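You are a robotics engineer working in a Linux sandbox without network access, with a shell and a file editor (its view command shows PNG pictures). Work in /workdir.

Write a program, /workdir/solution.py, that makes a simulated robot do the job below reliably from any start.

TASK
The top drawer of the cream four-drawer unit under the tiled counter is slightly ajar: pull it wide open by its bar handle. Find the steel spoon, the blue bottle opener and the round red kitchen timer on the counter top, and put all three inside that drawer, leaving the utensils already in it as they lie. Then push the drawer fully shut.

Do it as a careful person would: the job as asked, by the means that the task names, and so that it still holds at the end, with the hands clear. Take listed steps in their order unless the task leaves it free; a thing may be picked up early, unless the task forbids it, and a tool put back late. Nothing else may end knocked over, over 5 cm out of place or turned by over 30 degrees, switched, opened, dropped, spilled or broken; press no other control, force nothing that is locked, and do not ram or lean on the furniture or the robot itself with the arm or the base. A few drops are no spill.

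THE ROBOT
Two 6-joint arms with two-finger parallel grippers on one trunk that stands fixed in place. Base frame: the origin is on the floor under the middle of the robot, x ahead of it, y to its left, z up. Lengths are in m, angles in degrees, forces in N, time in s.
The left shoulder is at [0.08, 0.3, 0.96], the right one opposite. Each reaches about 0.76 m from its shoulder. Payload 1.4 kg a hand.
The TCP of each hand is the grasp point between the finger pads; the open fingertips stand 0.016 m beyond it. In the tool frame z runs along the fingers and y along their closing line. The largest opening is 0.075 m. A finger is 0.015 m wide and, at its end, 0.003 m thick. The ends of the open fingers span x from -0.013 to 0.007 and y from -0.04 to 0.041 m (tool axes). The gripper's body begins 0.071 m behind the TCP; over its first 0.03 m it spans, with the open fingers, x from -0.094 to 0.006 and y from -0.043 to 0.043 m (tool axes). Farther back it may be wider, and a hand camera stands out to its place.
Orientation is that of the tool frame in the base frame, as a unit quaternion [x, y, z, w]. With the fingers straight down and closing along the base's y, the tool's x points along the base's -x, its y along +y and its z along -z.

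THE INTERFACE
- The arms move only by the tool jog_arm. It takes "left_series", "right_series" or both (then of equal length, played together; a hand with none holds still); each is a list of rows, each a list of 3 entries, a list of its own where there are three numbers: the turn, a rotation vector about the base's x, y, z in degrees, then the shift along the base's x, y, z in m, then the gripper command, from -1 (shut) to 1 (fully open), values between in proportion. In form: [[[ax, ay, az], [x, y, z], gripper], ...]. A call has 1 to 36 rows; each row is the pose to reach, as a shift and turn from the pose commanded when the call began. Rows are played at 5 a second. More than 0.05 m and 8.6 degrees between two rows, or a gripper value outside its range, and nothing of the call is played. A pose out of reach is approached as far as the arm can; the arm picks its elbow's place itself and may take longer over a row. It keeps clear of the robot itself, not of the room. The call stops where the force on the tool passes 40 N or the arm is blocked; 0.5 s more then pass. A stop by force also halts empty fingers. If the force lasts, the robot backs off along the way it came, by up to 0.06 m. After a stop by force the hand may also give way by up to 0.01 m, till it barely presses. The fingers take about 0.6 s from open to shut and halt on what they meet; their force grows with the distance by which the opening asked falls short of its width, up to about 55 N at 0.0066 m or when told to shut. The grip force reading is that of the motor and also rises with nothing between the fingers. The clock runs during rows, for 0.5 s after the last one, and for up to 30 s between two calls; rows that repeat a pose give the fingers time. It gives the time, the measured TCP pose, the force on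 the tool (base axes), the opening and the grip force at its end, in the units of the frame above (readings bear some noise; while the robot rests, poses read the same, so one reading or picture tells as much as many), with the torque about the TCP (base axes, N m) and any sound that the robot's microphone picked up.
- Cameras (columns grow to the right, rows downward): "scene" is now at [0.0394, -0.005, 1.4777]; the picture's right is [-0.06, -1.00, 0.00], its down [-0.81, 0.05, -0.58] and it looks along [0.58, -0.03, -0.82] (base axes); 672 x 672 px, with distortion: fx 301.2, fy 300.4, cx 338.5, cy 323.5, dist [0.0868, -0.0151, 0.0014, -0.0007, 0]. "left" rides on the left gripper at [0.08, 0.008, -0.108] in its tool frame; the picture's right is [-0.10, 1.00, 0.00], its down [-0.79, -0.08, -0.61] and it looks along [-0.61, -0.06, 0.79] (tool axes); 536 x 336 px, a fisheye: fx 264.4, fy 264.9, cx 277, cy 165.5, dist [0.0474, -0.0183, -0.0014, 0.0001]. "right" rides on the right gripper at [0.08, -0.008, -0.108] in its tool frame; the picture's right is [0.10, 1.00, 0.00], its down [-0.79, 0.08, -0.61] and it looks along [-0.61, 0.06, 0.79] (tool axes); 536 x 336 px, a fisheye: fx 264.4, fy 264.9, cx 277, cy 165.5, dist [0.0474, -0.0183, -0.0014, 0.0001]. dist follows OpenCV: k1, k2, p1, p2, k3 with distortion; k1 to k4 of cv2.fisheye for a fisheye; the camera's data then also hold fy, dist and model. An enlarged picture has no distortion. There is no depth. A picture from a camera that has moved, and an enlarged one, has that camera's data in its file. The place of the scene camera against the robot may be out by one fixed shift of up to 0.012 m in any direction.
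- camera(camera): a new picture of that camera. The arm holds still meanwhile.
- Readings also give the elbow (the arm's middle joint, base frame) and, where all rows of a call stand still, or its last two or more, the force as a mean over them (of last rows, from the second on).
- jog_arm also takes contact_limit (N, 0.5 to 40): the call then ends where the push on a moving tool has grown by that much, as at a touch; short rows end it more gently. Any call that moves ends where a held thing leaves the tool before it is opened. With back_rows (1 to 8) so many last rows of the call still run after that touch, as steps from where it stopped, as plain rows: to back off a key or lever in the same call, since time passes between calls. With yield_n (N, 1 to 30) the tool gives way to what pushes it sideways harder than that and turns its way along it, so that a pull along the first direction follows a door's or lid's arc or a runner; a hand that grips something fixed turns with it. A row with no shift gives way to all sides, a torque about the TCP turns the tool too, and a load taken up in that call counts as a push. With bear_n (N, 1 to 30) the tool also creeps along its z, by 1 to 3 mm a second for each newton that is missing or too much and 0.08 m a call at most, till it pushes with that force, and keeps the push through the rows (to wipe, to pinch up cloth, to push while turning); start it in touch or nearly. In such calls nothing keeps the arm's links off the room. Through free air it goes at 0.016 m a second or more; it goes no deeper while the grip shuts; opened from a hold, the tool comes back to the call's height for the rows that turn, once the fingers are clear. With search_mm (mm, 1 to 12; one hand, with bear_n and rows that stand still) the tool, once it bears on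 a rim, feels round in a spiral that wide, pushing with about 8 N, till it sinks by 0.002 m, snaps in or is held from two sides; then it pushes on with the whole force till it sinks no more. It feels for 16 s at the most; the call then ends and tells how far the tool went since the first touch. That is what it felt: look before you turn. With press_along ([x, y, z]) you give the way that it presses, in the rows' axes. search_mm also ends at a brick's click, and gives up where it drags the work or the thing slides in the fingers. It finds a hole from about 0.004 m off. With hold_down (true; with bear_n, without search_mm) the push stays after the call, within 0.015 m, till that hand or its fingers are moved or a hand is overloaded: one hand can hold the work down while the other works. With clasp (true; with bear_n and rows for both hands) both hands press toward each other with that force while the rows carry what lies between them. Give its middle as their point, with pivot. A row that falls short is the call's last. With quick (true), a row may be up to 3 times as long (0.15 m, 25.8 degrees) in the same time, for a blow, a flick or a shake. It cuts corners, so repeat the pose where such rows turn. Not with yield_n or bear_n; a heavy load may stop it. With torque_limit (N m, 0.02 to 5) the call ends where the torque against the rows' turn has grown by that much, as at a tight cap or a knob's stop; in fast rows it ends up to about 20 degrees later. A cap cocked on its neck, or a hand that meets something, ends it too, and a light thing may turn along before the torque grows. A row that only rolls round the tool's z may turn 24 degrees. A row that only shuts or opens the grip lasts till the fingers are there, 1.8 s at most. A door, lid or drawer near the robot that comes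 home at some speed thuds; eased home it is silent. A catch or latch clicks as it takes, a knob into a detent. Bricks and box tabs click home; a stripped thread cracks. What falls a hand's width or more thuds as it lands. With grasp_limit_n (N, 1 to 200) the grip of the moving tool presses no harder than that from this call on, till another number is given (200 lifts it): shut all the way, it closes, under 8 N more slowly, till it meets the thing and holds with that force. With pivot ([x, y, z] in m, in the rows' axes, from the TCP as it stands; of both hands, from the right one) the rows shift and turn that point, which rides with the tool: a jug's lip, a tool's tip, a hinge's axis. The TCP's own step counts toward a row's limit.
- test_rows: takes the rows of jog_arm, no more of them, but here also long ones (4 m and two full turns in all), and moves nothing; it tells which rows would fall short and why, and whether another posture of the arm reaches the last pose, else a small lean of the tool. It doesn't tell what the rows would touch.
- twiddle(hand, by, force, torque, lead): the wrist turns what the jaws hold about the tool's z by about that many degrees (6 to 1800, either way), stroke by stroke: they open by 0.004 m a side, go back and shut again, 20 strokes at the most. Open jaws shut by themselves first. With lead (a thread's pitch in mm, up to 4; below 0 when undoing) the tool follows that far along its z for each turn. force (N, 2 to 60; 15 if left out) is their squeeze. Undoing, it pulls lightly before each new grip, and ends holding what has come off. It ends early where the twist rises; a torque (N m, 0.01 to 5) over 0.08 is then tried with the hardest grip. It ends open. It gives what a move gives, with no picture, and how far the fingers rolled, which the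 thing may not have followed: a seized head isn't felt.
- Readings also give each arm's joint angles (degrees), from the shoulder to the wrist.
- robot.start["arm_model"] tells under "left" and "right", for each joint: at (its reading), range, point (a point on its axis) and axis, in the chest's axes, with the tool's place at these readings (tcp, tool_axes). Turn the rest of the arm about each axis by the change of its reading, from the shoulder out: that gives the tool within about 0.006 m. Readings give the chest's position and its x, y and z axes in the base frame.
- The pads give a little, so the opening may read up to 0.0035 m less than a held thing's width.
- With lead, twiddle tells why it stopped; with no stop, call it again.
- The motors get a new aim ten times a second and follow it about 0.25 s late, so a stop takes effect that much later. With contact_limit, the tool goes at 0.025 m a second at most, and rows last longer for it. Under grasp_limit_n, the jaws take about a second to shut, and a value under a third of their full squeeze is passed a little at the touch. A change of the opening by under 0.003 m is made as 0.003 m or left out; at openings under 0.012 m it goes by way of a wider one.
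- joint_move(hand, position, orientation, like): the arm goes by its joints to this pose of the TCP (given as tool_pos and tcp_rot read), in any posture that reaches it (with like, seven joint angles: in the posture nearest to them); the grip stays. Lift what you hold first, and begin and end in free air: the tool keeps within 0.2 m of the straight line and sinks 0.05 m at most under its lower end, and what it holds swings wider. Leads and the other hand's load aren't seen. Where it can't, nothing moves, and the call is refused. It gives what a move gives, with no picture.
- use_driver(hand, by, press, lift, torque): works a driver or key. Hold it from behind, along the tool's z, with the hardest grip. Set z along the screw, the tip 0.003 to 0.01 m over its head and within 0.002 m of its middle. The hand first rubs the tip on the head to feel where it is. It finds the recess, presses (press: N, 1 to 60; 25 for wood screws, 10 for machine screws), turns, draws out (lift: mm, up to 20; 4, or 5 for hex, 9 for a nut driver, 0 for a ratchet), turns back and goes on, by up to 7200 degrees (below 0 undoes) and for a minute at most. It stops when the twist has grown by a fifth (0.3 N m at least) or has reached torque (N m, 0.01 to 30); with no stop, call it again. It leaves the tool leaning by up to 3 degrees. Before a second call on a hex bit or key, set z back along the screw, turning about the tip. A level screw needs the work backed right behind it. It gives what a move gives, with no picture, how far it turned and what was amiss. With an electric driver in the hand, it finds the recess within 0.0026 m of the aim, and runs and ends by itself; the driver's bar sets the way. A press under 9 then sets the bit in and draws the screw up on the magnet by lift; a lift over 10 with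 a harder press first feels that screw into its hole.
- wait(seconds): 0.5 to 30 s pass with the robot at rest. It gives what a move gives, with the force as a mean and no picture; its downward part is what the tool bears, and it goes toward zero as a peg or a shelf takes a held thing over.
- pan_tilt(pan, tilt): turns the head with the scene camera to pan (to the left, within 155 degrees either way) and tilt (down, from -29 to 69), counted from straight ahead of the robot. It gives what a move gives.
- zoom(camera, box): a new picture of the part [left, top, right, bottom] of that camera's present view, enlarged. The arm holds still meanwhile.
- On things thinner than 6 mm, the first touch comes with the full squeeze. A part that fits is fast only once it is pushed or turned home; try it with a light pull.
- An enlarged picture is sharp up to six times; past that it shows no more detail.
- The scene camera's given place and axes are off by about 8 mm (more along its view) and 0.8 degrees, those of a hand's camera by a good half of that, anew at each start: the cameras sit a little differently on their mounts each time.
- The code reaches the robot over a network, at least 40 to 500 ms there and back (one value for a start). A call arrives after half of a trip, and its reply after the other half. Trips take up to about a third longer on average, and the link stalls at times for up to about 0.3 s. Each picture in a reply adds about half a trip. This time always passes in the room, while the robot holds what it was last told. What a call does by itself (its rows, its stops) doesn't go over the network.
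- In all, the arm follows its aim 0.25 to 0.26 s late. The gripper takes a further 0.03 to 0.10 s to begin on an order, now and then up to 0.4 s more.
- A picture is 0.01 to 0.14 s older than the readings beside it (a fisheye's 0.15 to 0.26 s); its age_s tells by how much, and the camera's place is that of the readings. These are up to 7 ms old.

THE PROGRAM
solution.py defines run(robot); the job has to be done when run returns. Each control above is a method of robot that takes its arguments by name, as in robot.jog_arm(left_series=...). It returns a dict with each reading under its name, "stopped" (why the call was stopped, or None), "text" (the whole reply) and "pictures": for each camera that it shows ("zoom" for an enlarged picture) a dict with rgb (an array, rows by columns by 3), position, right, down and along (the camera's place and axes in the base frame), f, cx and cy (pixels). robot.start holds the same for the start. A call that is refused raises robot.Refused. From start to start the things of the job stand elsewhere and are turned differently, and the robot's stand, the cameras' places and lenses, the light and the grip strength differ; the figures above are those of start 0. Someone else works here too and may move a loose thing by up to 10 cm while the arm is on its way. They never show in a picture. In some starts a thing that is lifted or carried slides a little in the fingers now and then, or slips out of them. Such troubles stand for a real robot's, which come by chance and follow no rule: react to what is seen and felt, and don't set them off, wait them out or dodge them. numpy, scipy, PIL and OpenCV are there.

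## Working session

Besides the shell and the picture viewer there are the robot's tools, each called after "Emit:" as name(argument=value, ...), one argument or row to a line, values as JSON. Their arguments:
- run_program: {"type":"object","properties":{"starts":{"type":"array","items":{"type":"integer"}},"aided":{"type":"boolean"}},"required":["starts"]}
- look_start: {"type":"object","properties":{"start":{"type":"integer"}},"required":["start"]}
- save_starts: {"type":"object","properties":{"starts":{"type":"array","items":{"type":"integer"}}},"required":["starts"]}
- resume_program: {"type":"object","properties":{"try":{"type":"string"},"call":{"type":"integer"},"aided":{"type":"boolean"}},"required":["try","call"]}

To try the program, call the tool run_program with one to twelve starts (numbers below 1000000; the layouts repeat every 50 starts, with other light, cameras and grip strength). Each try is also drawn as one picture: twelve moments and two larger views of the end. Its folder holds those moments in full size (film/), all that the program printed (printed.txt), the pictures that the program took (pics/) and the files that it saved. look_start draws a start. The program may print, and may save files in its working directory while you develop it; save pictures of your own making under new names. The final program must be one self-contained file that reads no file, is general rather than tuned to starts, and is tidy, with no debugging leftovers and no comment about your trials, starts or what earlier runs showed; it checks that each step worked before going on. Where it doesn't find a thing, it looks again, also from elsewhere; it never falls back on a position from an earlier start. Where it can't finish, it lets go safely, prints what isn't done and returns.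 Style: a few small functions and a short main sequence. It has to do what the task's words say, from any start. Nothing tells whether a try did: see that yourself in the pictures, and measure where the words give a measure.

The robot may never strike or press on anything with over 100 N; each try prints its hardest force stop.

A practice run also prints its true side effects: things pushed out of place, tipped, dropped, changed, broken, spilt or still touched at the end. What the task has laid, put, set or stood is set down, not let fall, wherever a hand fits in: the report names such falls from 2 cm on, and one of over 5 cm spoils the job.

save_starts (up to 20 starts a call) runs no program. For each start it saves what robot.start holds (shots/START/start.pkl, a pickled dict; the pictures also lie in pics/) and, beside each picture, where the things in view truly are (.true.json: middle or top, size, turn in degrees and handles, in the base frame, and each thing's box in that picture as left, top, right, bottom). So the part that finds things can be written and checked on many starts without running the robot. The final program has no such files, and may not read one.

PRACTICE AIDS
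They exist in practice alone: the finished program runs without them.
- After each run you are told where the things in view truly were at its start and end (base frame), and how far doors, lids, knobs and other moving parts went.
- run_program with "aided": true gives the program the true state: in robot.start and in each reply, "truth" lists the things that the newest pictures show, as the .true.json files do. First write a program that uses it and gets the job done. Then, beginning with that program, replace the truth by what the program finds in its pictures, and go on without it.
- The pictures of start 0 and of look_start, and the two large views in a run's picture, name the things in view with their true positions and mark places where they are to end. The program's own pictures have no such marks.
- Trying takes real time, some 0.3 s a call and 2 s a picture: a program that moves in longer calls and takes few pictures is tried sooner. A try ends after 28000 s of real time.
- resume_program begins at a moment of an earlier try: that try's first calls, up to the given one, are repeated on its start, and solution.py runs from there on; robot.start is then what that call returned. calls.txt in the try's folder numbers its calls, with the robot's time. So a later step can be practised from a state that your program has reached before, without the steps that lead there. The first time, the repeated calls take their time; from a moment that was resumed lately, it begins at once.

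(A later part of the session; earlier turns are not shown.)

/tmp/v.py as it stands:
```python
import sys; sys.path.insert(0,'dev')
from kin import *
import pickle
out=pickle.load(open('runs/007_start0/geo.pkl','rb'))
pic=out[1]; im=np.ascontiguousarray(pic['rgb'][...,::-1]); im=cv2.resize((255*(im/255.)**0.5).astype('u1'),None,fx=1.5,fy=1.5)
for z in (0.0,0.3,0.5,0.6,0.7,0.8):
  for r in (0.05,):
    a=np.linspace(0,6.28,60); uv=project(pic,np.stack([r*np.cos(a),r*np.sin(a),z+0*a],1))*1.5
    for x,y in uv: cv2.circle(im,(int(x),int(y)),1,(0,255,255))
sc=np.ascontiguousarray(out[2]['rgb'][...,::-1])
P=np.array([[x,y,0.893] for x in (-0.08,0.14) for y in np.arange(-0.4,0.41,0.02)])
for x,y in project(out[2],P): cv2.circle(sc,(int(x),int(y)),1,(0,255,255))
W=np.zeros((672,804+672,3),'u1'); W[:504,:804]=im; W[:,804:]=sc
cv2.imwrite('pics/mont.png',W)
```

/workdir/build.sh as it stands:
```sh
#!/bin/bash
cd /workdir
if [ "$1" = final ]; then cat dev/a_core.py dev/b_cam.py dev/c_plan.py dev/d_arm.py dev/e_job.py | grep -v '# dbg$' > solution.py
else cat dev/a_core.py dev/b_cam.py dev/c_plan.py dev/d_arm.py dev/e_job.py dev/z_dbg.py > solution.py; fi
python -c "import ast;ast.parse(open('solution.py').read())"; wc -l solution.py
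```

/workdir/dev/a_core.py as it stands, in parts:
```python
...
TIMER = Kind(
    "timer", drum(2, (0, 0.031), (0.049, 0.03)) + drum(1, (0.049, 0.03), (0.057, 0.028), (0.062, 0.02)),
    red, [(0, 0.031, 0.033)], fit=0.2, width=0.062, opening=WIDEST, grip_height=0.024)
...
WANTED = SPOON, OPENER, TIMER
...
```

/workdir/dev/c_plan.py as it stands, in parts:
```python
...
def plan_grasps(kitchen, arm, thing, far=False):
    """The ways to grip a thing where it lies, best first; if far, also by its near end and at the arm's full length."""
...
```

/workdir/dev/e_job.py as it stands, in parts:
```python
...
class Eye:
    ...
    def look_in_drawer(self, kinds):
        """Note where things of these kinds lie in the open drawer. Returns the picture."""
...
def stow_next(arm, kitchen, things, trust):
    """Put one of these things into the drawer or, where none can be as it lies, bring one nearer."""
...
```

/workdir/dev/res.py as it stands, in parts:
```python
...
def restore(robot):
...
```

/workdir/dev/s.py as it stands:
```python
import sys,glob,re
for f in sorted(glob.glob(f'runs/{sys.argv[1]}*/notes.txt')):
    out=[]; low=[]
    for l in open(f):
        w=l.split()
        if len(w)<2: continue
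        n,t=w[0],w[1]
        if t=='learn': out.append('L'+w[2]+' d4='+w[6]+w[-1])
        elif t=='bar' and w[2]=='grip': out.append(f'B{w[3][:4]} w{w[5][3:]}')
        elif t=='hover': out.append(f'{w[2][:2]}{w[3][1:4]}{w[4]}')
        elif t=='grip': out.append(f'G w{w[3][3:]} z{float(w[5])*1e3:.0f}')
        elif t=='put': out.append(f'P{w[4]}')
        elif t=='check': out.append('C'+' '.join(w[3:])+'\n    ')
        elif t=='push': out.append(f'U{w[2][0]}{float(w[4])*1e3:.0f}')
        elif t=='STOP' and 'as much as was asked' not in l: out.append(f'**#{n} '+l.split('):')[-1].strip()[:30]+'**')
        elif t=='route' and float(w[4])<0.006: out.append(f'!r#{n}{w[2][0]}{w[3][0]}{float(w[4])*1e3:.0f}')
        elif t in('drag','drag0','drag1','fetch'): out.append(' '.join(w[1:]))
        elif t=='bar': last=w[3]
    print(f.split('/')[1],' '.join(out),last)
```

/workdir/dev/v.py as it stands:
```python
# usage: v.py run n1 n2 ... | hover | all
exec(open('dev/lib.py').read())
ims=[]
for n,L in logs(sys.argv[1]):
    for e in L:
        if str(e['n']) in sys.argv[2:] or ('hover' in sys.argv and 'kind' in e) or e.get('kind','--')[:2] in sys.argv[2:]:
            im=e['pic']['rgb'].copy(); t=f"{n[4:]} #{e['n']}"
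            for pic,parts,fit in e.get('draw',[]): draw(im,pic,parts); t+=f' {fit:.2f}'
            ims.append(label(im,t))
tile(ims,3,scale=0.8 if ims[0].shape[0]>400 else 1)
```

Emit:
run_program(
  starts=[70,78,79,80,81,82,83,84,85,86],
)

```text
start 70: the program ran to its end; ended at 360 s after 203 calls; force stops 0; side effects: none; picture: runs/033_start70/film.png
truly, at the start (base frame, m): top drawer middle [0.719, -0.238, 0.772], slid to 0.05 (shut 0.0, open 0.475); steel spoon middle [0.298, -0.501, 0.908], turned -105.0 degrees; kitchen timer middle [0.582, -0.401, 0.917], turned -30.0 degrees; hand towel middle [0.379, 0.447, 1.116], its own corners [[0.264, 0.536, 0.989], [0.469, 0.34, 0.992], [0.485, 0.362, 0.995], [0.288, 0.555, 0.999]], 7% lying open; dial middle [0.582, -0.401, 0.948], turned to 0.0 degrees (shut 0.0, open 355.0); measuring cup middle [0.631, -0.377, 0.78], turned -45.0 degrees; piece of avocado middle [0.62, -0.532, 0.915], turned -115.0 degrees; piece of avocado middle [0.592, -0.569, 0.917], turned 165.0 degrees
truly, at the end (base frame, m): top drawer middle [0.754, -0.274, 0.772], slid to 0.0 (shut 0.0, open 0.475); hand towel middle [0.379, 0.447, 1.116], its own corners [[0.264, 0.536, 0.988], [0.462, 0.331, 0.993], [0.485, 0.362, 0.995], [0.288, 0.555, 0.999]], 7% lying open; blender lid middle [0.357, -0.781, 0.922], turned -135.0 degrees
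truly, parts that move: top drawer slides from 0 (shut) to 475 (open) mm: 50 at the start, 0 to 323.7 on the way, 0 at the end; dial turns from 0 (shut) to 355 (open) degrees: 0 at the start, 0 to 0.8 on the way, 0.8 at the end; second drawer slides from 0 (shut) to 475 (open) mm: 0 at the start, 0 to 0 on the way, 0 at the end; kitchen scale tare button slides from 0 (shut) to 2 (open) mm: -0 at the start, -0 to -0 on the way, -0 at the end; third drawer slides from 0 (shut) to 475 (open) mm: 0 at the start, 0 to 0 on the way, 0 at the end; left cupboard door turns from 0 (shut) to 108 (open) degrees: 0 at the start, 0 to 0 on the way, 0 at the end
Trying again, as the spoon is no longer where it was seen.

start 78: the program ran to its end; ended at 329 s after 198 calls; force stops 0; side effects: none; picture: runs/033_start78/film.png
truly, at the start (base frame, m): top drawer middle [0.79, -0.167, 0.772], slid to 0.05 (shut 0.0, open 0.475); bottle opener middle [0.532, -0.213, 0.912], turned -138.0 degrees; steel spoon middle [0.416, -0.431, 0.908], turned 30.0 degrees; kitchen timer middle [0.643, -0.307, 0.917], turned 54.0 degrees; hand towel middle [0.45, 0.518, 1.116], its own corners [[0.335, 0.607, 0.989], [0.539, 0.411, 0.992], [0.556, 0.433, 0.995], [0.359, 0.625, 0.999]], 7% lying open; dial middle [0.643, -0.307, 0.948], turned to 0.0 degrees (shut 0.0, open 355.0); left cupboard door middle [0.31, -0.438, 0.506], turned to 0.0 degrees (shut 0.0, open 108.0); piece of avocado middle [0.662, -0.499, 0.917], turned 165.0 degrees; piece of avocado middle [0.691, -0.461, 0.915], turned -115.0 degrees
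truly, at the end (base frame, m): top drawer middle [0.825, -0.203, 0.772], slid to 0.0 (shut 0.0, open 0.475); hand towel middle [0.45, 0.518, 1.116], its own corners [[0.335, 0.607, 0.989], [0.539, 0.411, 0.992], [0.556, 0.433, 0.995], [0.359, 0.625, 0.999]], 7% lying open; blender lid middle [0.428, -0.711, 0.922], turned -135.0 degrees
truly, parts that move: top drawer slides from 0 (shut) to 475 (open) mm: 50 at the start, 0 to 435.3 on the way, 0 at the end; dial turns from 0 (shut) to 355 (open) degrees: 0 at the start, 0 to 0 on the way, 0 at the end; left cupboard door turns from 0 (shut) to 108 (open) degrees: 0 at the start, 0 to 0 on the way, 0 at the end; second drawer slides from 0 (shut) to 475 (open) mm: 0 at the start, 0 to 0 on the way, 0 at the end; kitchen scale tare button slides from 0 (shut) to 2 (open) mm: -0 at the start, -0 to -0 on the way, -0 at the end; third drawer slides from 0 (shut) to 475 (open) mm: 0 at the start, 0 to 0 on the way, 0 at the end

start 79: the program ran to its end; ended at 294 s after 167 calls; force stops 0; side effects: none; picture: runs/033_start79/film.png
truly, at the start (base frame, m): top drawer middle [0.825, -0.132, 0.772], slid to 0.05 (shut 0.0, open 0.475); bottle opener middle [0.682, -0.222, 0.912], turned 19.0 degrees; steel spoon middle [0.439, -0.442, 0.908], turned 66.0 degrees; kitchen timer middle [0.559, -0.165, 0.917], turned -27.0 degrees; dial middle [0.559, -0.165, 0.948], turned to 0.0 degrees (shut 0.0, open 355.0); hand towel middle [0.485, 0.553, 1.116], its own corners [[0.37, 0.642, 0.989], [0.574, 0.446, 0.992], [0.591, 0.468, 0.995], [0.394, 0.661, 0.999]], 7% lying open; left cupboard door middle [0.345, -0.403, 0.506], turned to 0.0 degrees (shut 0.0, open 108.0)
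truly, at the end (base frame, m): top drawer middle [0.86, -0.167, 0.772], slid to 0.0 (shut 0.0, open 0.475); hand towel middle [0.485, 0.553, 1.116], its own corners [[0.37, 0.642, 0.989], [0.574, 0.446, 0.992], [0.591, 0.468, 0.995], [0.394, 0.661, 0.999]], 7% lying open; blender lid middle [0.463, -0.675, 0.922], turned -135.0 degrees
truly, parts that move: top drawer slides from 0 (shut) to 475 (open) mm: 50 at the start, 0 to 456.2 on the way, 0 at the end; dial turns from 0 (shut) to 355 (open) degrees: 0 at the start, 0 to 0 on the way, 0 at the end; left cupboard door turns from 0 (shut) to 108 (open) degrees: 0 at the start, 0 to 0 on the way, 0 at the end; second drawer slides from 0 (shut) to 475 (open) mm: 0 at the start, 0 to 0 on the way, 0 at the end; kitchen scale tare button slides from 0 (shut) to 2 (open) mm: -0 at the start, -0 to -0 on the way, -0 at the end; third drawer slides from 0 (shut) to 475 (open) mm: 0 at the start, 0 to 0 on the way, 0 at the end

start 80: the program ran to its end; ended at 393 s after 183 calls; force stops 0; side effects: none; picture: runs/033_start80/film.png
truly, at the start (base frame, m): top drawer middle [0.896, -0.061, 0.772], slid to 0.05 (shut 0.0, open 0.475); bottle opener middle [0.677, -0.245, 0.912], turned -74.0 degrees; steel spoon middle [0.534, -0.336, 0.908], turned -147.0 degrees; kitchen timer middle [0.612, -0.12, 0.917], turned -9.0 degrees; dial middle [0.612, -0.12, 0.948], turned to 0.0 degrees (shut 0.0, open 355.0); left cupboard door middle [0.416, -0.332, 0.506], turned to 0.0 degrees (shut 0.0, open 108.0); hand towel middle [0.556, 0.624, 1.116], its own corners [[0.441, 0.713, 0.989], [0.645, 0.517, 0.992], [0.662, 0.539, 0.995], [0.465, 0.731, 0.999]], 7% lying open; blender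 lid middle [0.534, -0.605, 0.922], turned -135.0 degrees
truly, at the end (base frame, m): top drawer middle [0.931, -0.097, 0.772], slid to 0.0 (shut 0.0, open 0.475); blender lid middle [0.534, -0.605, 0.922], turned -135.0 degrees
truly, parts that move: top drawer slides from 0 (shut) to 475 (open) mm: 50 at the start, 0 to 453.3 on the way, 0 at the end; dial turns from 0 (shut) to 355 (open) degrees: 0 at the start, 0 to 0 on the way, 0 at the end; left cupboard door turns from 0 (shut) to 108 (open) degrees: 0 at the start, 0 to 0 on the way, 0 at the end; second drawer slides from 0 (shut) to 475 (open) mm: 0 at the start, 0 to 0 on the way, 0 at the end; kitchen scale tare button slides from 0 (shut) to 2 (open) mm: -0 at the start, -0 to -0 on the way, -0 at the end; third drawer slides from 0 (shut) to 475 (open) mm: 0 at the start, 0 to 0 on the way, 0 at the end

start 81: the program ran to its end; ended at 267 s after 164 calls; force stops 0; side effects: timer was dropped, not set down; kitchen timer was let fall 6 cm into its place; picture: runs/033_start81/film.png
truly, at the start (base frame, m): top drawer middle [0.86, -0.097, 0.772], slid to 0.05 (shut 0.0, open 0.475); bottle opener middle [0.569, -0.289, 0.912], turned 152.0 degrees; steel spoon middle [0.54, -0.379, 0.908], turned -48.0 degrees; kitchen timer middle [0.609, -0.118, 0.917], turned -149.0 degrees; dial middle [0.609, -0.118, 0.948], turned to 0.0 degrees (shut 0.0, open 355.0); hand towel middle [0.52, 0.588, 1.116], its own corners [[0.406, 0.678, 0.989], [0.609, 0.481, 0.992], [0.626, 0.504, 0.995], [0.43, 0.696, 0.999]], 7% lying open; left cupboard door middle [0.38, -0.367, 0.506], turned to 0.0 degrees (shut 0.0, open 108.0); blender lid middle [0.499, -0.64, 0.922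], turned -135.0 degrees
truly, at the end (base frame, m): top drawer middle [0.896, -0.132, 0.772], slid to -0.0 (shut 0.0, open 0.475); hand towel middle [0.52, 0.588, 1.116], its own corners [[0.406, 0.678, 0.989], [0.609, 0.481, 0.992], [0.626, 0.504, 0.995], [0.43, 0.696, 0.999]], 7% lying open; blender lid middle [0.499, -0.64, 0.922], turned -135.0 degrees
truly, parts that move: top drawer slides from 0 (shut) to 475 (open) mm: 50 at the start, -0 to 475 on the way, -0 at the end; dial turns from 0 (shut) to 355 (open) degrees: 0 at the start, 0 to 0.1 on the way, 0.1 at the end; left cupboard door turns from 0 (shut) to 108 (open) degrees: 0 at the start, 0 to 0 on the way, 0 at the end; second drawer slides from 0 (shut) to 475 (open) mm: 0 at the start, 0 to 0 on the way, 0 at the end; kitchen scale tare button slides from 0 (shut) to 2 (open) mm: -0 at the start, -0 to -0 on the way, -0 at the end; third drawer slides from 0 (shut) to 475 (open) mm: 0 at the start, 0 to 0 on the way, 0 at the end
Trying again, as the timer has slipped out.

start 82: the program ran to its end; ended at 457 s after 258 calls; force stops 0; side effects: none; picture: runs/033_start82/film.png
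truly, at the start (base frame, m): top drawer middle [0.827, 0.19, 0.772], slid to 0.05 (shut 0.0, open 0.475); bottle opener middle [0.697, -0.117, 0.912], turned 28.0 degrees; steel spoon middle [0.746, -0.339, 0.908], turned -179.0 degrees; kitchen timer middle [0.678, 0.002, 0.917], turned 38.0 degrees; dish cloth middle [0.765, 0.306, 0.906], its own corners [[0.646, 0.343, 0.903], [0.648, 0.339, 0.91], [0.865, 0.371, 0.909], [0.864, 0.376, 0.903]], 53% lying open; hand towel middle [0.102, 0.434, 1.116], its own corners [[-0.042, 0.416, 0.989], [0.241, 0.421, 0.992], [0.237, 0.449, 0.995], [-0.038, 0.446, 0.999]], 7% lying open; dial middle [0.678, 0.002, 0.948], turned to 0.0 degrees (shut 0.0, open 355.0)
truly, at the end (base frame, m): top drawer middle [0.877, 0.19, 0.772], slid to 0.0 (shut 0.0, open 0.475); hand towel middle [0.102, 0.434, 1.116], its own corners [[-0.042, 0.416, 0.989], [0.241, 0.421, 0.992], [0.237, 0.449, 0.995], [-0.038, 0.446, 0.999]], 7% lying open
truly, parts that move: top drawer slides from 0 (shut) to 475 (open) mm: 50 at the start, 0 to 368.2 on the way, 0 at the end; dial turns from 0 (shut) to 355 (open) degrees: 0 at the start, 0 to 2.1 on the way, 0.1 at the end; second drawer slides from 0 (shut) to 475 (open) mm: 0 at the start, 0 to 0 on the way, 0 at the end; kitchen scale tare button slides from 0 (shut) to 2 (open) mm: -0 at the start, -0 to -0 on the way, -0 at the end; third drawer slides from 0 (shut) to 475 (open) mm: 0 at the start, 0 to 0 on the way, 0 at the end; left cupboard door turns from 0 (shut) to 108 (open) degrees: 0 at the start, 0 to 0 on the way, 0 at the end
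Trying again, as the timer is no longer where it was seen.
Trying again, as the timer has slipped out.

start 83: the program ran to its end; ended at 350 s after 170 calls; force stops 0; side effects: none; picture: runs/033_start83/film.png
truly, at the start (base frame, m): top drawer middle [0.79, -0.167, 0.772], slid to 0.05 (shut 0.0, open 0.475); bottle opener middle [0.484, -0.284, 0.912], turned -83.0 degrees; steel spoon middle [0.535, -0.454, 0.908], turned -150.0 degrees; kitchen timer middle [0.67, -0.31, 0.917], turned 122.0 degrees; hand towel middle [0.45, 0.518, 1.116], its own corners [[0.335, 0.607, 0.989], [0.539, 0.411, 0.992], [0.556, 0.433, 0.995], [0.359, 0.625, 0.999]], 7% lying open; dial middle [0.67, -0.31, 0.948], turned to 0.0 degrees (shut 0.0, open 355.0); measuring cup middle [0.702, -0.306, 0.78], turned -45.0 degrees; left cupboard door middle [0.31, -0.438, 0.506], turned to 0.0 degrees (shut 0.0, open 108.0); piece of avocado middle [0.662, -0.499, 0.917], turned 165.0 degrees; piece of avocado middle [0.691, -0.461, 0.915], turned -115.0 degrees
truly, at the end (base frame, m): top drawer middle [0.825, -0.203, 0.772], slid to 0.0 (shut 0.0, open 0.475); hand towel middle [0.45, 0.518, 1.116], its own corners [[0.335, 0.607, 0.989], [0.539, 0.411, 0.992], [0.556, 0.433, 0.995], [0.359, 0.625, 0.999]], 7% lying open; blender lid middle [0.428, -0.711, 0.922], turned -135.0 degrees
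truly, parts that move: top drawer slides from 0 (shut) to 475 (open) mm: 50 at the start, 0 to 427 on the way, 0 at the end; dial turns from 0 (shut) to 355 (open) degrees: 0 at the start, 0 to 0.4 on the way, 0.3 at the end; left cupboard door turns from 0 (shut) to 108 (open) degrees: 0 at the start, 0 to 0 on the way, 0 at the end; second drawer slides from 0 (shut) to 475 (open) mm: 0 at the start, 0 to 0 on the way, 0 at the end; kitchen scale tare button slides from 0 (shut) to 2 (open) mm: -0 at the start, -0 to -0 on the way, -0 at the end; third drawer slides from 0 (shut) to 475 (open) mm: 0 at the start, 0 to 0 on the way, 0 at the end

start 84: the program ran to its end; ended at 320 s after 189 calls; force stops 0; side effects: none; picture: runs/033_start84/film.png
truly, at the start (base frame, m): top drawer middle [0.79, -0.167, 0.772], slid to 0.05 (shut 0.0, open 0.475); bottle opener middle [0.479, -0.33, 0.912], turned 87.0 degrees; steel spoon middle [0.559, -0.416, 0.908], turned -125.0 degrees; kitchen timer middle [0.608, -0.24, 0.917], turned -135.0 degrees; dial middle [0.608, -0.24, 0.948], turned to 0.0 degrees (shut 0.0, open 355.0); hand towel middle [0.45, 0.518, 1.116], its own corners [[0.335, 0.607, 0.989], [0.539, 0.411, 0.992], [0.556, 0.433, 0.995], [0.359, 0.625, 0.999]], 7% lying open; left cupboard door middle [0.31, -0.438, 0.506], turned to 0.0 degrees (shut 0.0, open 108.0); piece of avocado middle [0.662, -0.499, 0.917], turned 165.0 degrees; piece of avocado middle [0.691, -0.461, 0.915], turned -115.0 degrees
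truly, at the end (base frame, m): top drawer middle [0.825, -0.203, 0.772], slid to 0.0 (shut 0.0, open 0.475); hand towel middle [0.45, 0.518, 1.116], its own corners [[0.335, 0.607, 0.989], [0.539, 0.411, 0.992], [0.556, 0.433, 0.995], [0.359, 0.625, 0.999]], 7% lying open; blender lid middle [0.428, -0.711, 0.922], turned -135.0 degrees
truly, parts that move: top drawer slides from 0 (shut) to 475 (open) mm: 50 at the start, 0 to 435.3 on the way, 0 at the end; dial turns from 0 (shut) to 355 (open) degrees: 0 at the start, 0 to 0 on the way, 0 at the end; left cupboard door turns from 0 (shut) to 108 (open) degrees: 0 at the start, 0 to 0 on the way, 0 at the end; second drawer slides from 0 (shut) to 475 (open) mm: 0 at the start, 0 to 0 on the way, 0 at the end; kitchen scale tare button slides from 0 (shut) to 2 (open) mm: -0 at the start, -0 to -0 on the way, -0 at the end; third drawer slides from 0 (shut) to 475 (open) mm: 0 at the start, 0 to 0 on the way, 0 at the end
Trying again, as the grip missed the spoon.

start 85: the program ran to its end; ended at 367 s after 188 calls; force stops 0; side effects: none; picture: runs/033_start85/film.png
truly, at the start (base frame, m): top drawer middle [0.79, -0.167, 0.772], slid to 0.05 (shut 0.0, open 0.475); bottle opener middle [0.529, -0.436, 0.912], turned -99.0 degrees; steel spoon middle [0.364, -0.497, 0.908], turned -19.0 degrees; kitchen timer middle [0.653, -0.322, 0.917], turned 140.0 degrees; hand towel middle [0.45, 0.518, 1.116], its own corners [[0.335, 0.607, 0.989], [0.539, 0.411, 0.992], [0.556, 0.433, 0.995], [0.359, 0.625, 0.999]], 7% lying open; dial middle [0.653, -0.322, 0.948], turned to 0.0 degrees (shut 0.0, open 355.0); left cupboard door middle [0.31, -0.438, 0.506], turned to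 0.0 degrees (shut 0.0, open 108.0); piece of avocado middle [0.662, -0.499, 0.917], turned 165.0 degrees; piece of avocado middle [0.691, -0.461, 0.915], turned -115.0 degrees
truly, at the end (base frame, m): top drawer middle [0.825, -0.203, 0.772], slid to 0.0 (shut 0.0, open 0.475); hand towel middle [0.45, 0.518, 1.116], its own corners [[0.335, 0.607, 0.989], [0.539, 0.411, 0.992], [0.556, 0.433, 0.995], [0.359, 0.625, 0.999]], 7% lying open; blender lid middle [0.428, -0.711, 0.922], turned -135.0 degrees
truly, parts that move: top drawer slides from 0 (shut) to 475 (open) mm: 50 at the start, 0 to 416.9 on the way, 0 at the end; dial turns from 0 (shut) to 355 (open) degrees: 0 at the start, 0 to 0 on the way, 0 at the end; left cupboard door turns from 0 (shut) to 108 (open) degrees: 0 at the start, 0 to 0 on the way, 0 at the end; second drawer slides from 0 (shut) to 475 (open) mm: 0 at the start, 0 to 0 on the way, 0 at the end; kitchen scale tare button slides from 0 (shut) to 2 (open) mm: -0 at the start, -0 to -0 on the way, -0 at the end; third drawer slides from 0 (shut) to 475 (open) mm: 0 at the start, 0 to 0 on the way, 0 at the end

start 86: the program ran to its end; ended at 286 s after 169 calls; force stops 0; side effects: none; picture: runs/033_start86/film.png
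truly, at the start (base frame, m): top drawer middle [0.79, -0.309, 0.772], slid to 0.05 (shut 0.0, open 0.475); bottle opener middle [0.656, -0.47, 0.912], turned 35.0 degrees; steel spoon middle [0.341, -0.564, 0.908], turned 176.0 degrees; kitchen timer middle [0.543, -0.354, 0.917], turned 42.0 degrees; dial middle [0.543, -0.354, 0.948], turned to 0.0 degrees (shut 0.0, open 355.0); hand towel middle [0.45, 0.376, 1.116], its own corners [[0.335, 0.465, 0.989], [0.539, 0.269, 0.992], [0.556, 0.292, 0.995], [0.359, 0.484, 0.999]], 7% lying open; piece of avocado middle [0.691, -0.602, 0.915], turned -115.0 degrees; piece of avocado middle [0.662, -0.64, 0.917], turned 165.0 degrees; slice of banana middle [0.804, -0.474, 0.915], turned 18.0 degrees; dish cloth middle [0.828, -0.183, 0.906], its own corners [[0.771, -0.073, 0.903], [0.768, -0.077, 0.91], [0.945, -0.208, 0.909], [0.947, -0.204, 0.903]], 53% lying open
truly, at the end (base frame, m): top drawer middle [0.825, -0.344, 0.772], slid to 0.0 (shut 0.0, open 0.475); hand towel middle [0.45, 0.376, 1.116], its own corners [[0.335, 0.465, 0.989], [0.539, 0.269, 0.992], [0.556, 0.292, 0.995], [0.359, 0.484, 0.999]], 7% lying open
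truly, parts that move: top drawer slides from 0 (shut) to 475 (open) mm: 50 at the start, -0 to 435.1 on the way, 0 at the end; dial turns from 0 (shut) to 355 (open) degrees: 0 at the start, 0 to 0.1 on the way, 0.1 at the end; second drawer slides from 0 (shut) to 475 (open) mm: 0 at the start, 0 to 0 on the way, 0 at the end; kitchen scale tare button slides from 0 (shut) to 2 (open) mm: -0 at the start, -0 to -0 on the way, -0 at the end; third drawer slides from 0 (shut) to 475 (open) mm: 0 at the start, 0 to 0 on the way, 0 at the end; left cupboard door turns from 0 (shut) to 108 (open) degrees: 0 at the start, 0 to 0 on the way, 0 at the end
```

```bash
cd /workdir && python dev/s.py 033; grep -v "^[0-9]* seen\|hand " runs/033_start81/notes.txt | awk '$1>100 && $1<150' | cut -c1-200;  grep -v "^[0-9]* seen\|hand " runs/033_start82/notes.txt | awk '$1>100 && $1<235' | cut -c1-200; python dev/v.py 033_start81 ti
```

```text
033_start70 B0.23 w12 L5 d4=3.4,[3,3,4,3,4] sp.24[-27,31,-2] sp.55[4,1,0] sp.49[0,1,0] G w07 z1 P[1,1,-2] C[172,-115] [-6,-2] 3
     bo.49[-5,-2,0] bo.49[1,0,0] G w18 z-2 P[0,1,-1] C[116,-163] [-5,-1] -3
     ti.53[-5,0,3] ti.53[-2,-2,2] G w61 z-2 ti.30[-9,0,12] P[1,0,-4] ti.56[-8,-2,4] ti.54[-1,-1,0] G w61 z-1 ti.28[-2,-1,-1] P[1,1,6] C[108,-51] [0,-1] 55
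     B0.23 w12 !r#193lN-0 Ul-0 Ul1 [17,-4,789]
033_start78 B0.22 w12 L6 d4=-0.2,[1,3,2,4,2,1] sp.63[-1,-6,1] sp.64[-4,0,0] G w07 z-4 P[1,2,1] C[164,-139] [2,2] 0
     bo.37[-6,-2,1] bo.43[-3,0,1] G w18 z-4 P[-1,0,1] C[124,-115] [2,-8] 2
     ti.52[-3,-3,6] ti.44[0,1,1] G w61 z1 ti.41[-10,1,11] P[5,1,-5] ti.63[-5,-2,2] ti.59[0,-1,-1] G w61 z0 ti.44[-6,0,8] P[2,1,-6] C[348,-211] [2,-4] -44
     B0.24 w12 Ul-4 Ul-4 [18,1,789]
033_start79 B0.26 w12 L6 d4=2.5,[1,2,2,7,3,4] sp.71[-2,4,0] sp.70[-1,0,0] G w07 z-4 P[0,5,4] C[148,-99] [-5,7] 2
     bo.28[4,-1,-3] bo.19[3,5,0] G w18 z-0 !r#98rb-8 P[3,7,5] C[108,-11] [-3,15] 2
     ti.58[6,1,-3] ti.55[1,0,1] G w61 z-5 ti.42[-12,3,3] P[1,1,-1] C[156,-163] [8,3] -115
     B0.24 w12 Ul-5 Ul-6 [10,0,789]
033_start80 B0.20 w12 L4 d4=0.6,[1,2,2,1] sp.47[0,1,0] sp.45[0,1,0] G w07 z-1 !r#61rs5 P[8,5,0] C[420,-163] [8,16] 2
     bo.49[-2,-2,0] bo.54[-1,-1,0] G w17 z-5 !r#100rb-10 P[3,3,6] C[100,-163] [1,9] -2
     ti.55[5,2,-3] ti.47[-3,2,4] G w61 z-6 ti.46[-10,1,-1] P[3,3,18] ti.45[1,0,1] P[1,2,12] C[156,-163] [-1,0] -26
     B0.16 w12 Ul-12 Ul-11 [17,-1,789]
033_start81 B0.26 w10 L5 d4=2.3,[1,3,1,3,0] sp.57[8,-2,-2] sp.52[2,0,0] G w09 z-2 P[5,4,-2] C[372,-195] [10,15] 0
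     bo.30[1,-4,-1] bo.26[0,-1,0] G w18 z-3 !r#92rb-6 P[5,9,3] C[108,-83] [-10,17] 2
     ti.51[7,-3,-3] ti.49[0,1,0] G w61 z-5 **#124 the held thing left the tool; ** B0.17 w12 Ul-4 Ul-4 [21,11,789]
033_start82 B0.16 w12 L5 d4=-0.5,[0,1,0,1,1] sp.50[11,2,-7] sp.41[-6,2,6] G w08 z-0 !r#59rs-3 P[4,6,-1] C[108,-83] [2,10] 0
     bo.18[3,-1,-1] bo.27[0,0,0] G w19 z-1 !r#92rb-8 P[11,9,9] C[172,-163] [9,8] -6
     fetch timer [60,0] [0,0,24] 0.025 ([683,-285,900] y350) ti.35[-1,-1,5] ti.23[-2,2,3] G w61 z2 !r#121rt4 ti.09[-6,3,8] P[6,1,1] ti.06[-37,-26,8] fetch timer [70,0] [0,0,54] -0.001 ([683,-285,900] y0) ti.37[1,0,5] ti.26[-8,-2,7] G w57 z2 **#167 the held thing left the tool; ** fetch timer [62,0] [0,0,42] 0.009 ([683,-285,900] y10) ti.47[2,0,5] ti.39[-1,1,-2] G w62 z-10 !r#188rt-6 ti.14[-21,0,4] P[4,1,6] ti.62[1,1,3] ti.56[1,0,-2] G w61 z-0 !r#220rt3 ti.37[-9,0,6] P[5,5,2] C[156,-51] [5,-8] -80
     B0.12 w12 Ul5 Ul5 [10,1,789]
033_start83 B0.19 w11 L6 d4=0.1,[3,5,2,1,3,3] sp.41[-9,-1,2] sp.38[5,0,-1] G w07 z-4 P[2,4,0] C[108,-75] [13,5] 0
     bo.44[-1,5,0] bo.42[1,2,0] G w18 z-3 P[0,1,5] C[156,-203] [5,-1] 0
     ti.50[-1,8,6] ti.42[-1,1,1] G w61 z-4 !r#129rt2 ti.38[-12,2,3] P[2,1,0] C[172,-67] [19,-5] -115
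     B0.19 w11 Ul-7 Ul-8 [11,2,789]
033_start84 B0.24 w11 L6 d4=0.3,[2,2,2,3,1,2] sp.47[-5,-4,1] sp.51[0,-1,0] G w01 z-6 sp.46[-4,-5,2] sp.50[0,-1,0] G w08 z-7 P[1,1,-3] C[172,-155] [-2,2] -3
     bo.30[-1,-1,0] bo.28[-1,0,0] G w18 z-5 !r#116rb3 P[3,4,-1] C[124,-115] [-1,11] 2
     ti.54[3,-1,0] ti.53[0,-1,-1] G w61 z1 ti.48[-8,0,13] P[6,2,-8] C[348,-211] [1,1] -44
     B0.27 w11 Ul-8 Ul-8 [6,1,789]
033_start85 B0.15 w12 L6 d4=3.0,[1,1,3,3,2,3] sp.57[4,1,0] sp.56[-9,0,1] G w07 z-0 P[1,2,-1] C[116,-115] [1,-6] 0
     bo.44[-7,-4,1] bo.43[2,0,0] G w19 z-3 P[3,4,-2] C[156,-163] [-2,-2] 0
     ti.56[-3,-3,3] ti.49[1,0,-1] G w61 z2 ti.47[-8,1,13] P[0,-1,-3] ti.56[-3,-3,0] ti.57[1,-1,0] G w61 z-1 ti.46[-5,-1,2] P[1,0,-2] C[332,-211] [0,-4] -46
     B0.17 w12 Ul1 Ul-0 [9,-2,789]
033_start86 B0.22 w10 L5 d4=-3.5,[2,2,6,2,3] sp.59[-3,1,1] sp.54[0,1,0] G w08 z0 P[3,3,2] C[116,-131] [-3,-8] -3
     bo.21[2,-2,0] bo.19[1,-1,0] G w19 z-2 !r#98rb-11 P[1,0,12] C[116,117] [-2,7] -3
     ti.58[-7,-1,5] ti.50[1,0,-2] G w61 z-0 ti.37[8,2,12] P[1,1,0] C[172,-99] [2,-5] -115
     B0.15 w10 Ur-13 Ur-13 [14,0,789]
105 check bottl [108,-83] [-10,17] 2
107 packing timer t36 l0 c28 ([348,148,754] y45)
113 hover timer 0.517 [7,-3,-3]
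117 hover timer 0.499 [0,1,0]
117 fetch2 0.568
122 grip timer 0.061 [3,1,4] -0.005
123 route right timer 0.015
124 STOP jog_arm stopped in row 13 (right hand): the held thing left the tool; the commanded pose is now th
149 bar grip 0.178 [16,-2,8] 0.012 [-7,-4,-1]
101 touch -0.003 [0,0,4]
104 route right None 0.016
106 check bottl [172,-163] [9,8] -6
108 fetch timer [60,0] [0,0,24] 0.025 ([683,-285,900] y350)
114 hover timer 0.351 [-1,-1,5]
118 hover timer 0.239 [-2,2,3]
118 fetch2 0.696
120 grip timer 0.061 [-2,0,0] 0.002
121 route right timer 0.004
125 hover timer 0.099 [-6,3,8]
125 route right timer 0.033
135 touch -0.013 [2,0,1]
136 touch -0.011 [2,1,1]
137 touch 0.001 [1,-1,2]
137 put timer 0.061 [6,1,1] ([683,-285,900] y350)
138 touch 0.000 [0,-1,2]
141 route right None 0.016
144 packing timer t44 l0 c27 ([402,143,754] y70)
149 hover timer 0.069 [-37,-26,8]
152 route right None 0.016
155 fetch timer [70,0] [0,0,54] -0.001 ([683,-285,900] y0)
159 hover timer 0.373 [1,0,5]
163 hover timer 0.268 [-8,-2,7]
163 fetch2 0.727
165 grip timer 0.057 [-2,1,1] 0.002
166 route right timer 0.006
167 STOP jog_arm stopped in row 3 (right hand): the held thing left the tool; the commanded pose is now the
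170 route right None 0.016
173 fetch timer [62,0] [0,0,42] 0.009 ([683,-285,900] y10)
180 hover timer 0.475 [2,0,5]
183 hover timer 0.395 [-1,1,-2]
183 fetch2 0.695
187 grip timer 0.062 [10,1,4] -0.010
188 route right timer -0.006
192 hover timer 0.147 [-21,0,4]
192 route right timer 0.035
199 touch -0.012 [-6,-1,-1]
200 touch -0.007 [-500,900,900]
200 put timer 0.062 [4,1,6] ([683,-285,900] y340)
201 touch 0.000 [0,0,3]
204 route right None 0.016
207 packing timer t44 l0 c27 ([402,143,754] y70)
211 hover timer 0.620 [1,1,3]
216 hover timer 0.564 [1,0,-2]
216 fetch2 0.629
219 grip timer 0.061 [0,0,1] -0.000
220 route right timer 0.003
224 hover timer 0.378 [-9,0,6]
224 route right timer 0.033
230 touch -0.010 [3,3,-2]
231 touch -0.009 [-2,1,2]
232 touch 0.000 [-2,-3,4]
232 put timer 0.061 [5,5,2] ([402,143,754] y80)
233 touch 0.000 [-2,-1,5]
```

View /workdir/pics/mont.png

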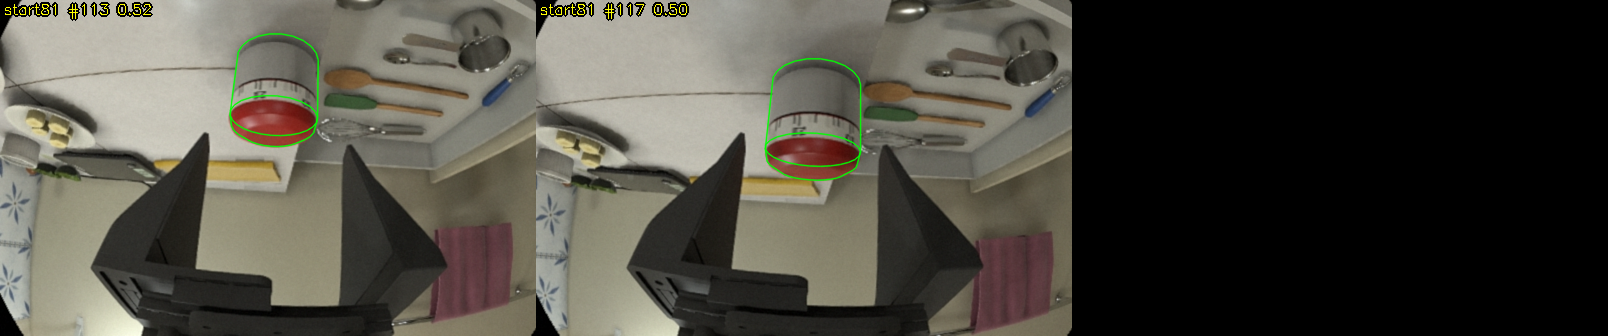

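```bash
cd /workdir && sed -n 120,146p runs/033_start81/calls.txt | tr '\n' ';'; awk '$1>122 && $1<145' runs/033_start81/notes.txt; cat dev/v2.py; ls runs/033_start81/pics | tail -30; cat dev/res.py dev/exp11.py
```

```text
120 196.3 s jog_arm;121 197.2 s jog_arm;122 198.7 s jog_arm;123 200.1 s jog_arm;124 204.7 s jog_arm;125 205.7 s jog_arm;126 206.9 s jog_arm;127 208.2 s jog_arm;128 214.7 s jog_arm;129 214.8 s zoom;130 215.1 s zoom;131 216.5 s pan_tilt;132 216.6 s camera;133 216.7 s zoom;134 216.9 s zoom;135 218.7 s pan_tilt;136 218.8 s camera;137 219.0 s zoom;138 219.2 s zoom;139 219.5 s zoom;140 222.7 s jog_arm;141 223.6 s jog_arm;142 224.4 s jog_arm;143 224.5 s camera;144 225.7 s jog_arm;145 226.5 s jog_arm;146 227.4 s jog_arm;123 route right timer 0.015
124 STOP jog_arm stopped in row 13 (right hand): the held thing left the tool; the commanded pose is now th
129 seen timer 0.000 ([887,-245,900] y0)
130 seen timer 0.005 ([844,68,900] y0)
133 seen timer 0.000 ([903,-259,900] y0)
134 seen timer 0.006 ([835,68,900] y0)
137 seen timer 0.000 ([888,-249,900] y0)
138 seen timer 0.006 ([923,13,900] y0)
139 seen measu 0.604 ([445,108,754] y320)
139 seen bottl 0.273 ([409,284,754] y225)
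139 seen spoon 0.283 ([525,-20,754] y354)
139 seen timer 0.303 ([459,10,754] y0)
143 hand left 0.122 [9,1,-17]
exec(open('dev/lib.py').read())
ims=[]
for arg in sys.argv[1:]:
    run,ns=arg.split(':')
    for n,L in logs(run):
        for e in L:
            if str(e['n']) in ns.split(','):
                im=e['pic']['rgb'].copy(); t=f"{n[4:]} #{e['n']}"
                for pic,parts,fit in e.get('draw',[]): draw(im,pic,parts); t+=f' {fit:.2f}'
                ims.append(label(im,t))
tile(ims,3,scale=0.8 if ims[0].shape[0]>400 else 1)
135_right.json
135_right.png
140_right.json
140_right.png
154_zoom.json
154_zoom.png
155_zoom.json
155_zoom.png
157_scene.json
157_scene.png
158_zoom.json
158_zoom.png
159_zoom.json
159_zoom.png
161_scene.json
161_scene.png
162_zoom.json
162_zoom.png
163_zoom.json
163_zoom.png
164_zoom.json
164_zoom.png
168_left.json
168_left.png
183_scene.json
183_scene.png
184_zoom.json
184_zoom.png
192_zoom.json
192_zoom.png
# usage: res.py RUN N expfile  -> appends a restore() and the experiment to solution.py
import sys,base64,zlib,subprocess
subprocess.run(['./build.sh'])
b=base64.b64encode(zlib.compress(open(f'runs/{sys.argv[1]}/state{sys.argv[2]}.pkl','rb').read())).decode()
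open('solution.py','a').write(f'''
def restore(robot):
    import base64,zlib
    s=pickle.loads(zlib.decompress(base64.b64decode("{b}")))
    eye, left, right = Eye(robot), Arm(robot, "left"), Arm(robot, "right")
    k=eye.kitchen=Kitchen(*s['k'][:3]); k.free=s['k'][3]
    for name,at,yaw in s['things']: k.enter(Thing([x for x in (*WANTED,CUP) if x.name==name][0],at,yaw))
    right.mount,right.offsets=s['mount'],s['offsets']; right.lens_fit,right.lens_error=s['lens']
    next(eye.gazes())
    return eye,k,left,right
'''+open(sys.argv[3]).read())
def _run(robot):
    eye,kitchen,left,right=restore(robot)
    trust=dict.fromkeys(WANTED,1.0); kind=[k for k in WANTED if kitchen.on_counter(k)][0]
    for _ in range(2):
        stow_next(right,kitchen,[kitchen.things[kind]],trust)
        if not kitchen.on_counter(kind): break
        eye.look_on_counter([kind])
```

```bash
cd /workdir && python dev/v2.py 033_start81:107,139 033_start81:105; ls runs/033_start81 runs/033_start81/film
```

```text
runs/033_start81:
calls.txt
film
film.png
log.pkl
notes.txt
pics
printed.txt
solution.py
state107.pkl
state43.pkl
state74.pkl

runs/033_start81/film:
00_0s.png
01_19s.png
02_39s.png
03_59s.png
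04_87s.png
05_107s.png
06_132s.png
07_157s.png
08_189s.png
09_217s.png
10_244s.png
11_267s.png
```

View /workdir/pics/mont.png

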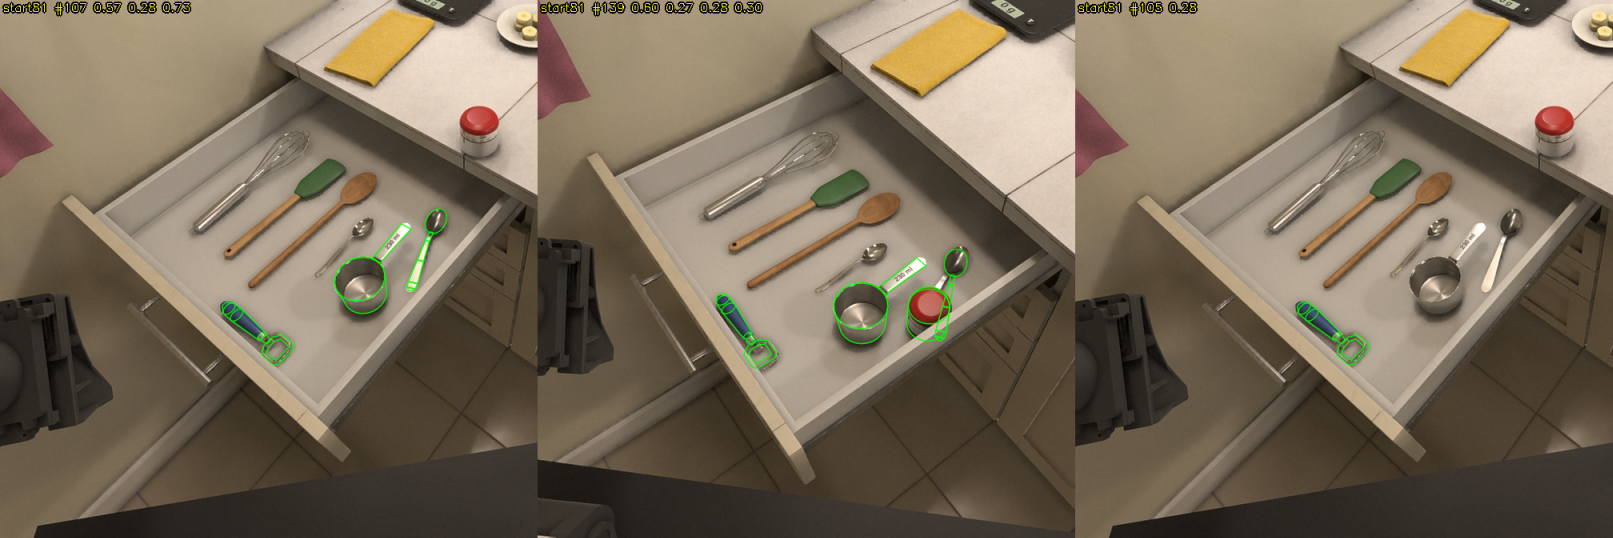

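```bash
cd /workdir && cat > dev/exp13.py <<'EOF'
def _run(robot):
    eye,kitchen,left,right=restore(robot)
    del kitchen.things[TIMER]
    eye.look_in_drawer([TIMER])
    trust=dict.fromkeys(WANTED,1.0)
    print(len(plan_grasps(kitchen,right,kitchen.things[TIMER])))
    stow_next(right,kitchen,[kitchen.things[TIMER]],trust)
    eye.look_in_drawer([TIMER])
EOF
python dev/res.py 033_start81 107 dev/exp13.py
```

```text
1292 solution.py
```

Emit:
resume_program(
  try="runs/033_start81",
  call=128,
)

```text
start 81: the program ran to its end; ended at 269 s after 34 calls; force stops 0; side effects: none; picture: runs/034_start81/film.png
truly, at the start (base frame, m): top drawer middle [0.86, -0.097, 0.772], slid to 0.05 (shut 0.0, open 0.475); bottle opener middle [0.569, -0.289, 0.912], turned 152.0 degrees; steel spoon middle [0.54, -0.379, 0.908], turned -48.0 degrees; kitchen timer middle [0.609, -0.118, 0.917], turned -149.0 degrees; dial middle [0.609, -0.118, 0.948], turned to 0.0 degrees (shut 0.0, open 355.0); hand towel middle [0.52, 0.588, 1.116], its own corners [[0.406, 0.678, 0.989], [0.609, 0.481, 0.992], [0.626, 0.504, 0.995], [0.43, 0.696, 0.999]], 7% lying open; left cupboard door middle [0.38, -0.367, 0.506], turned to 0.0 degrees (shut 0.0, open 108.0); blender lid middle [0.499, -0.64, 0.922], turned -135.0 degrees
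truly, at the end (base frame, m): top drawer middle [0.56, 0.204, 0.772], slid to 0.475 (shut 0.0, open 0.475); bottle opener middle [0.402, 0.268, 0.765], turned -135.0 degrees; top drawer inside top [0.607, 0.157, 0.754], turned -135.0 degrees; steel spoon middle [0.519, -0.013, 0.762], turned -24.0 degrees; kitchen timer middle [0.35, 0.149, 0.771], turned 178.0 degrees; dial middle [0.35, 0.149, 0.802], turned to 0.5 degrees (shut 0.0, open 355.0); measuring cup middle [0.474, 0.069, 0.78], turned -41.0 degrees; hand towel middle [0.52, 0.588, 1.116], its own corners [[0.406, 0.678, 0.989], [0.609, 0.481, 0.992], [0.626, 0.504, 0.995], [0.43, 0.696, 0.999]], 7% lying open; blender lid middle [0.499, -0.64, 0.922], turned -135.0 degrees
truly, parts that move: top drawer slides from 0 (shut) to 475 (open) mm: 50 at the start, 50 to 475 on the way, 475 at the end; dial turns from 0 (shut) to 355 (open) degrees: 0 at the start, 0 to 0.7 on the way, 0.5 at the end; left cupboard door turns from 0 (shut) to 108 (open) degrees: 0 at the start, 0 to 0 on the way, 0 at the end; second drawer slides from 0 (shut) to 475 (open) mm: 0 at the start, 0 to 0 on the way, 0 at the end; third drawer slides from 0 (shut) to 475 (open) mm: 0 at the start, 0 to 0 on the way, 0 at the end
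792
```

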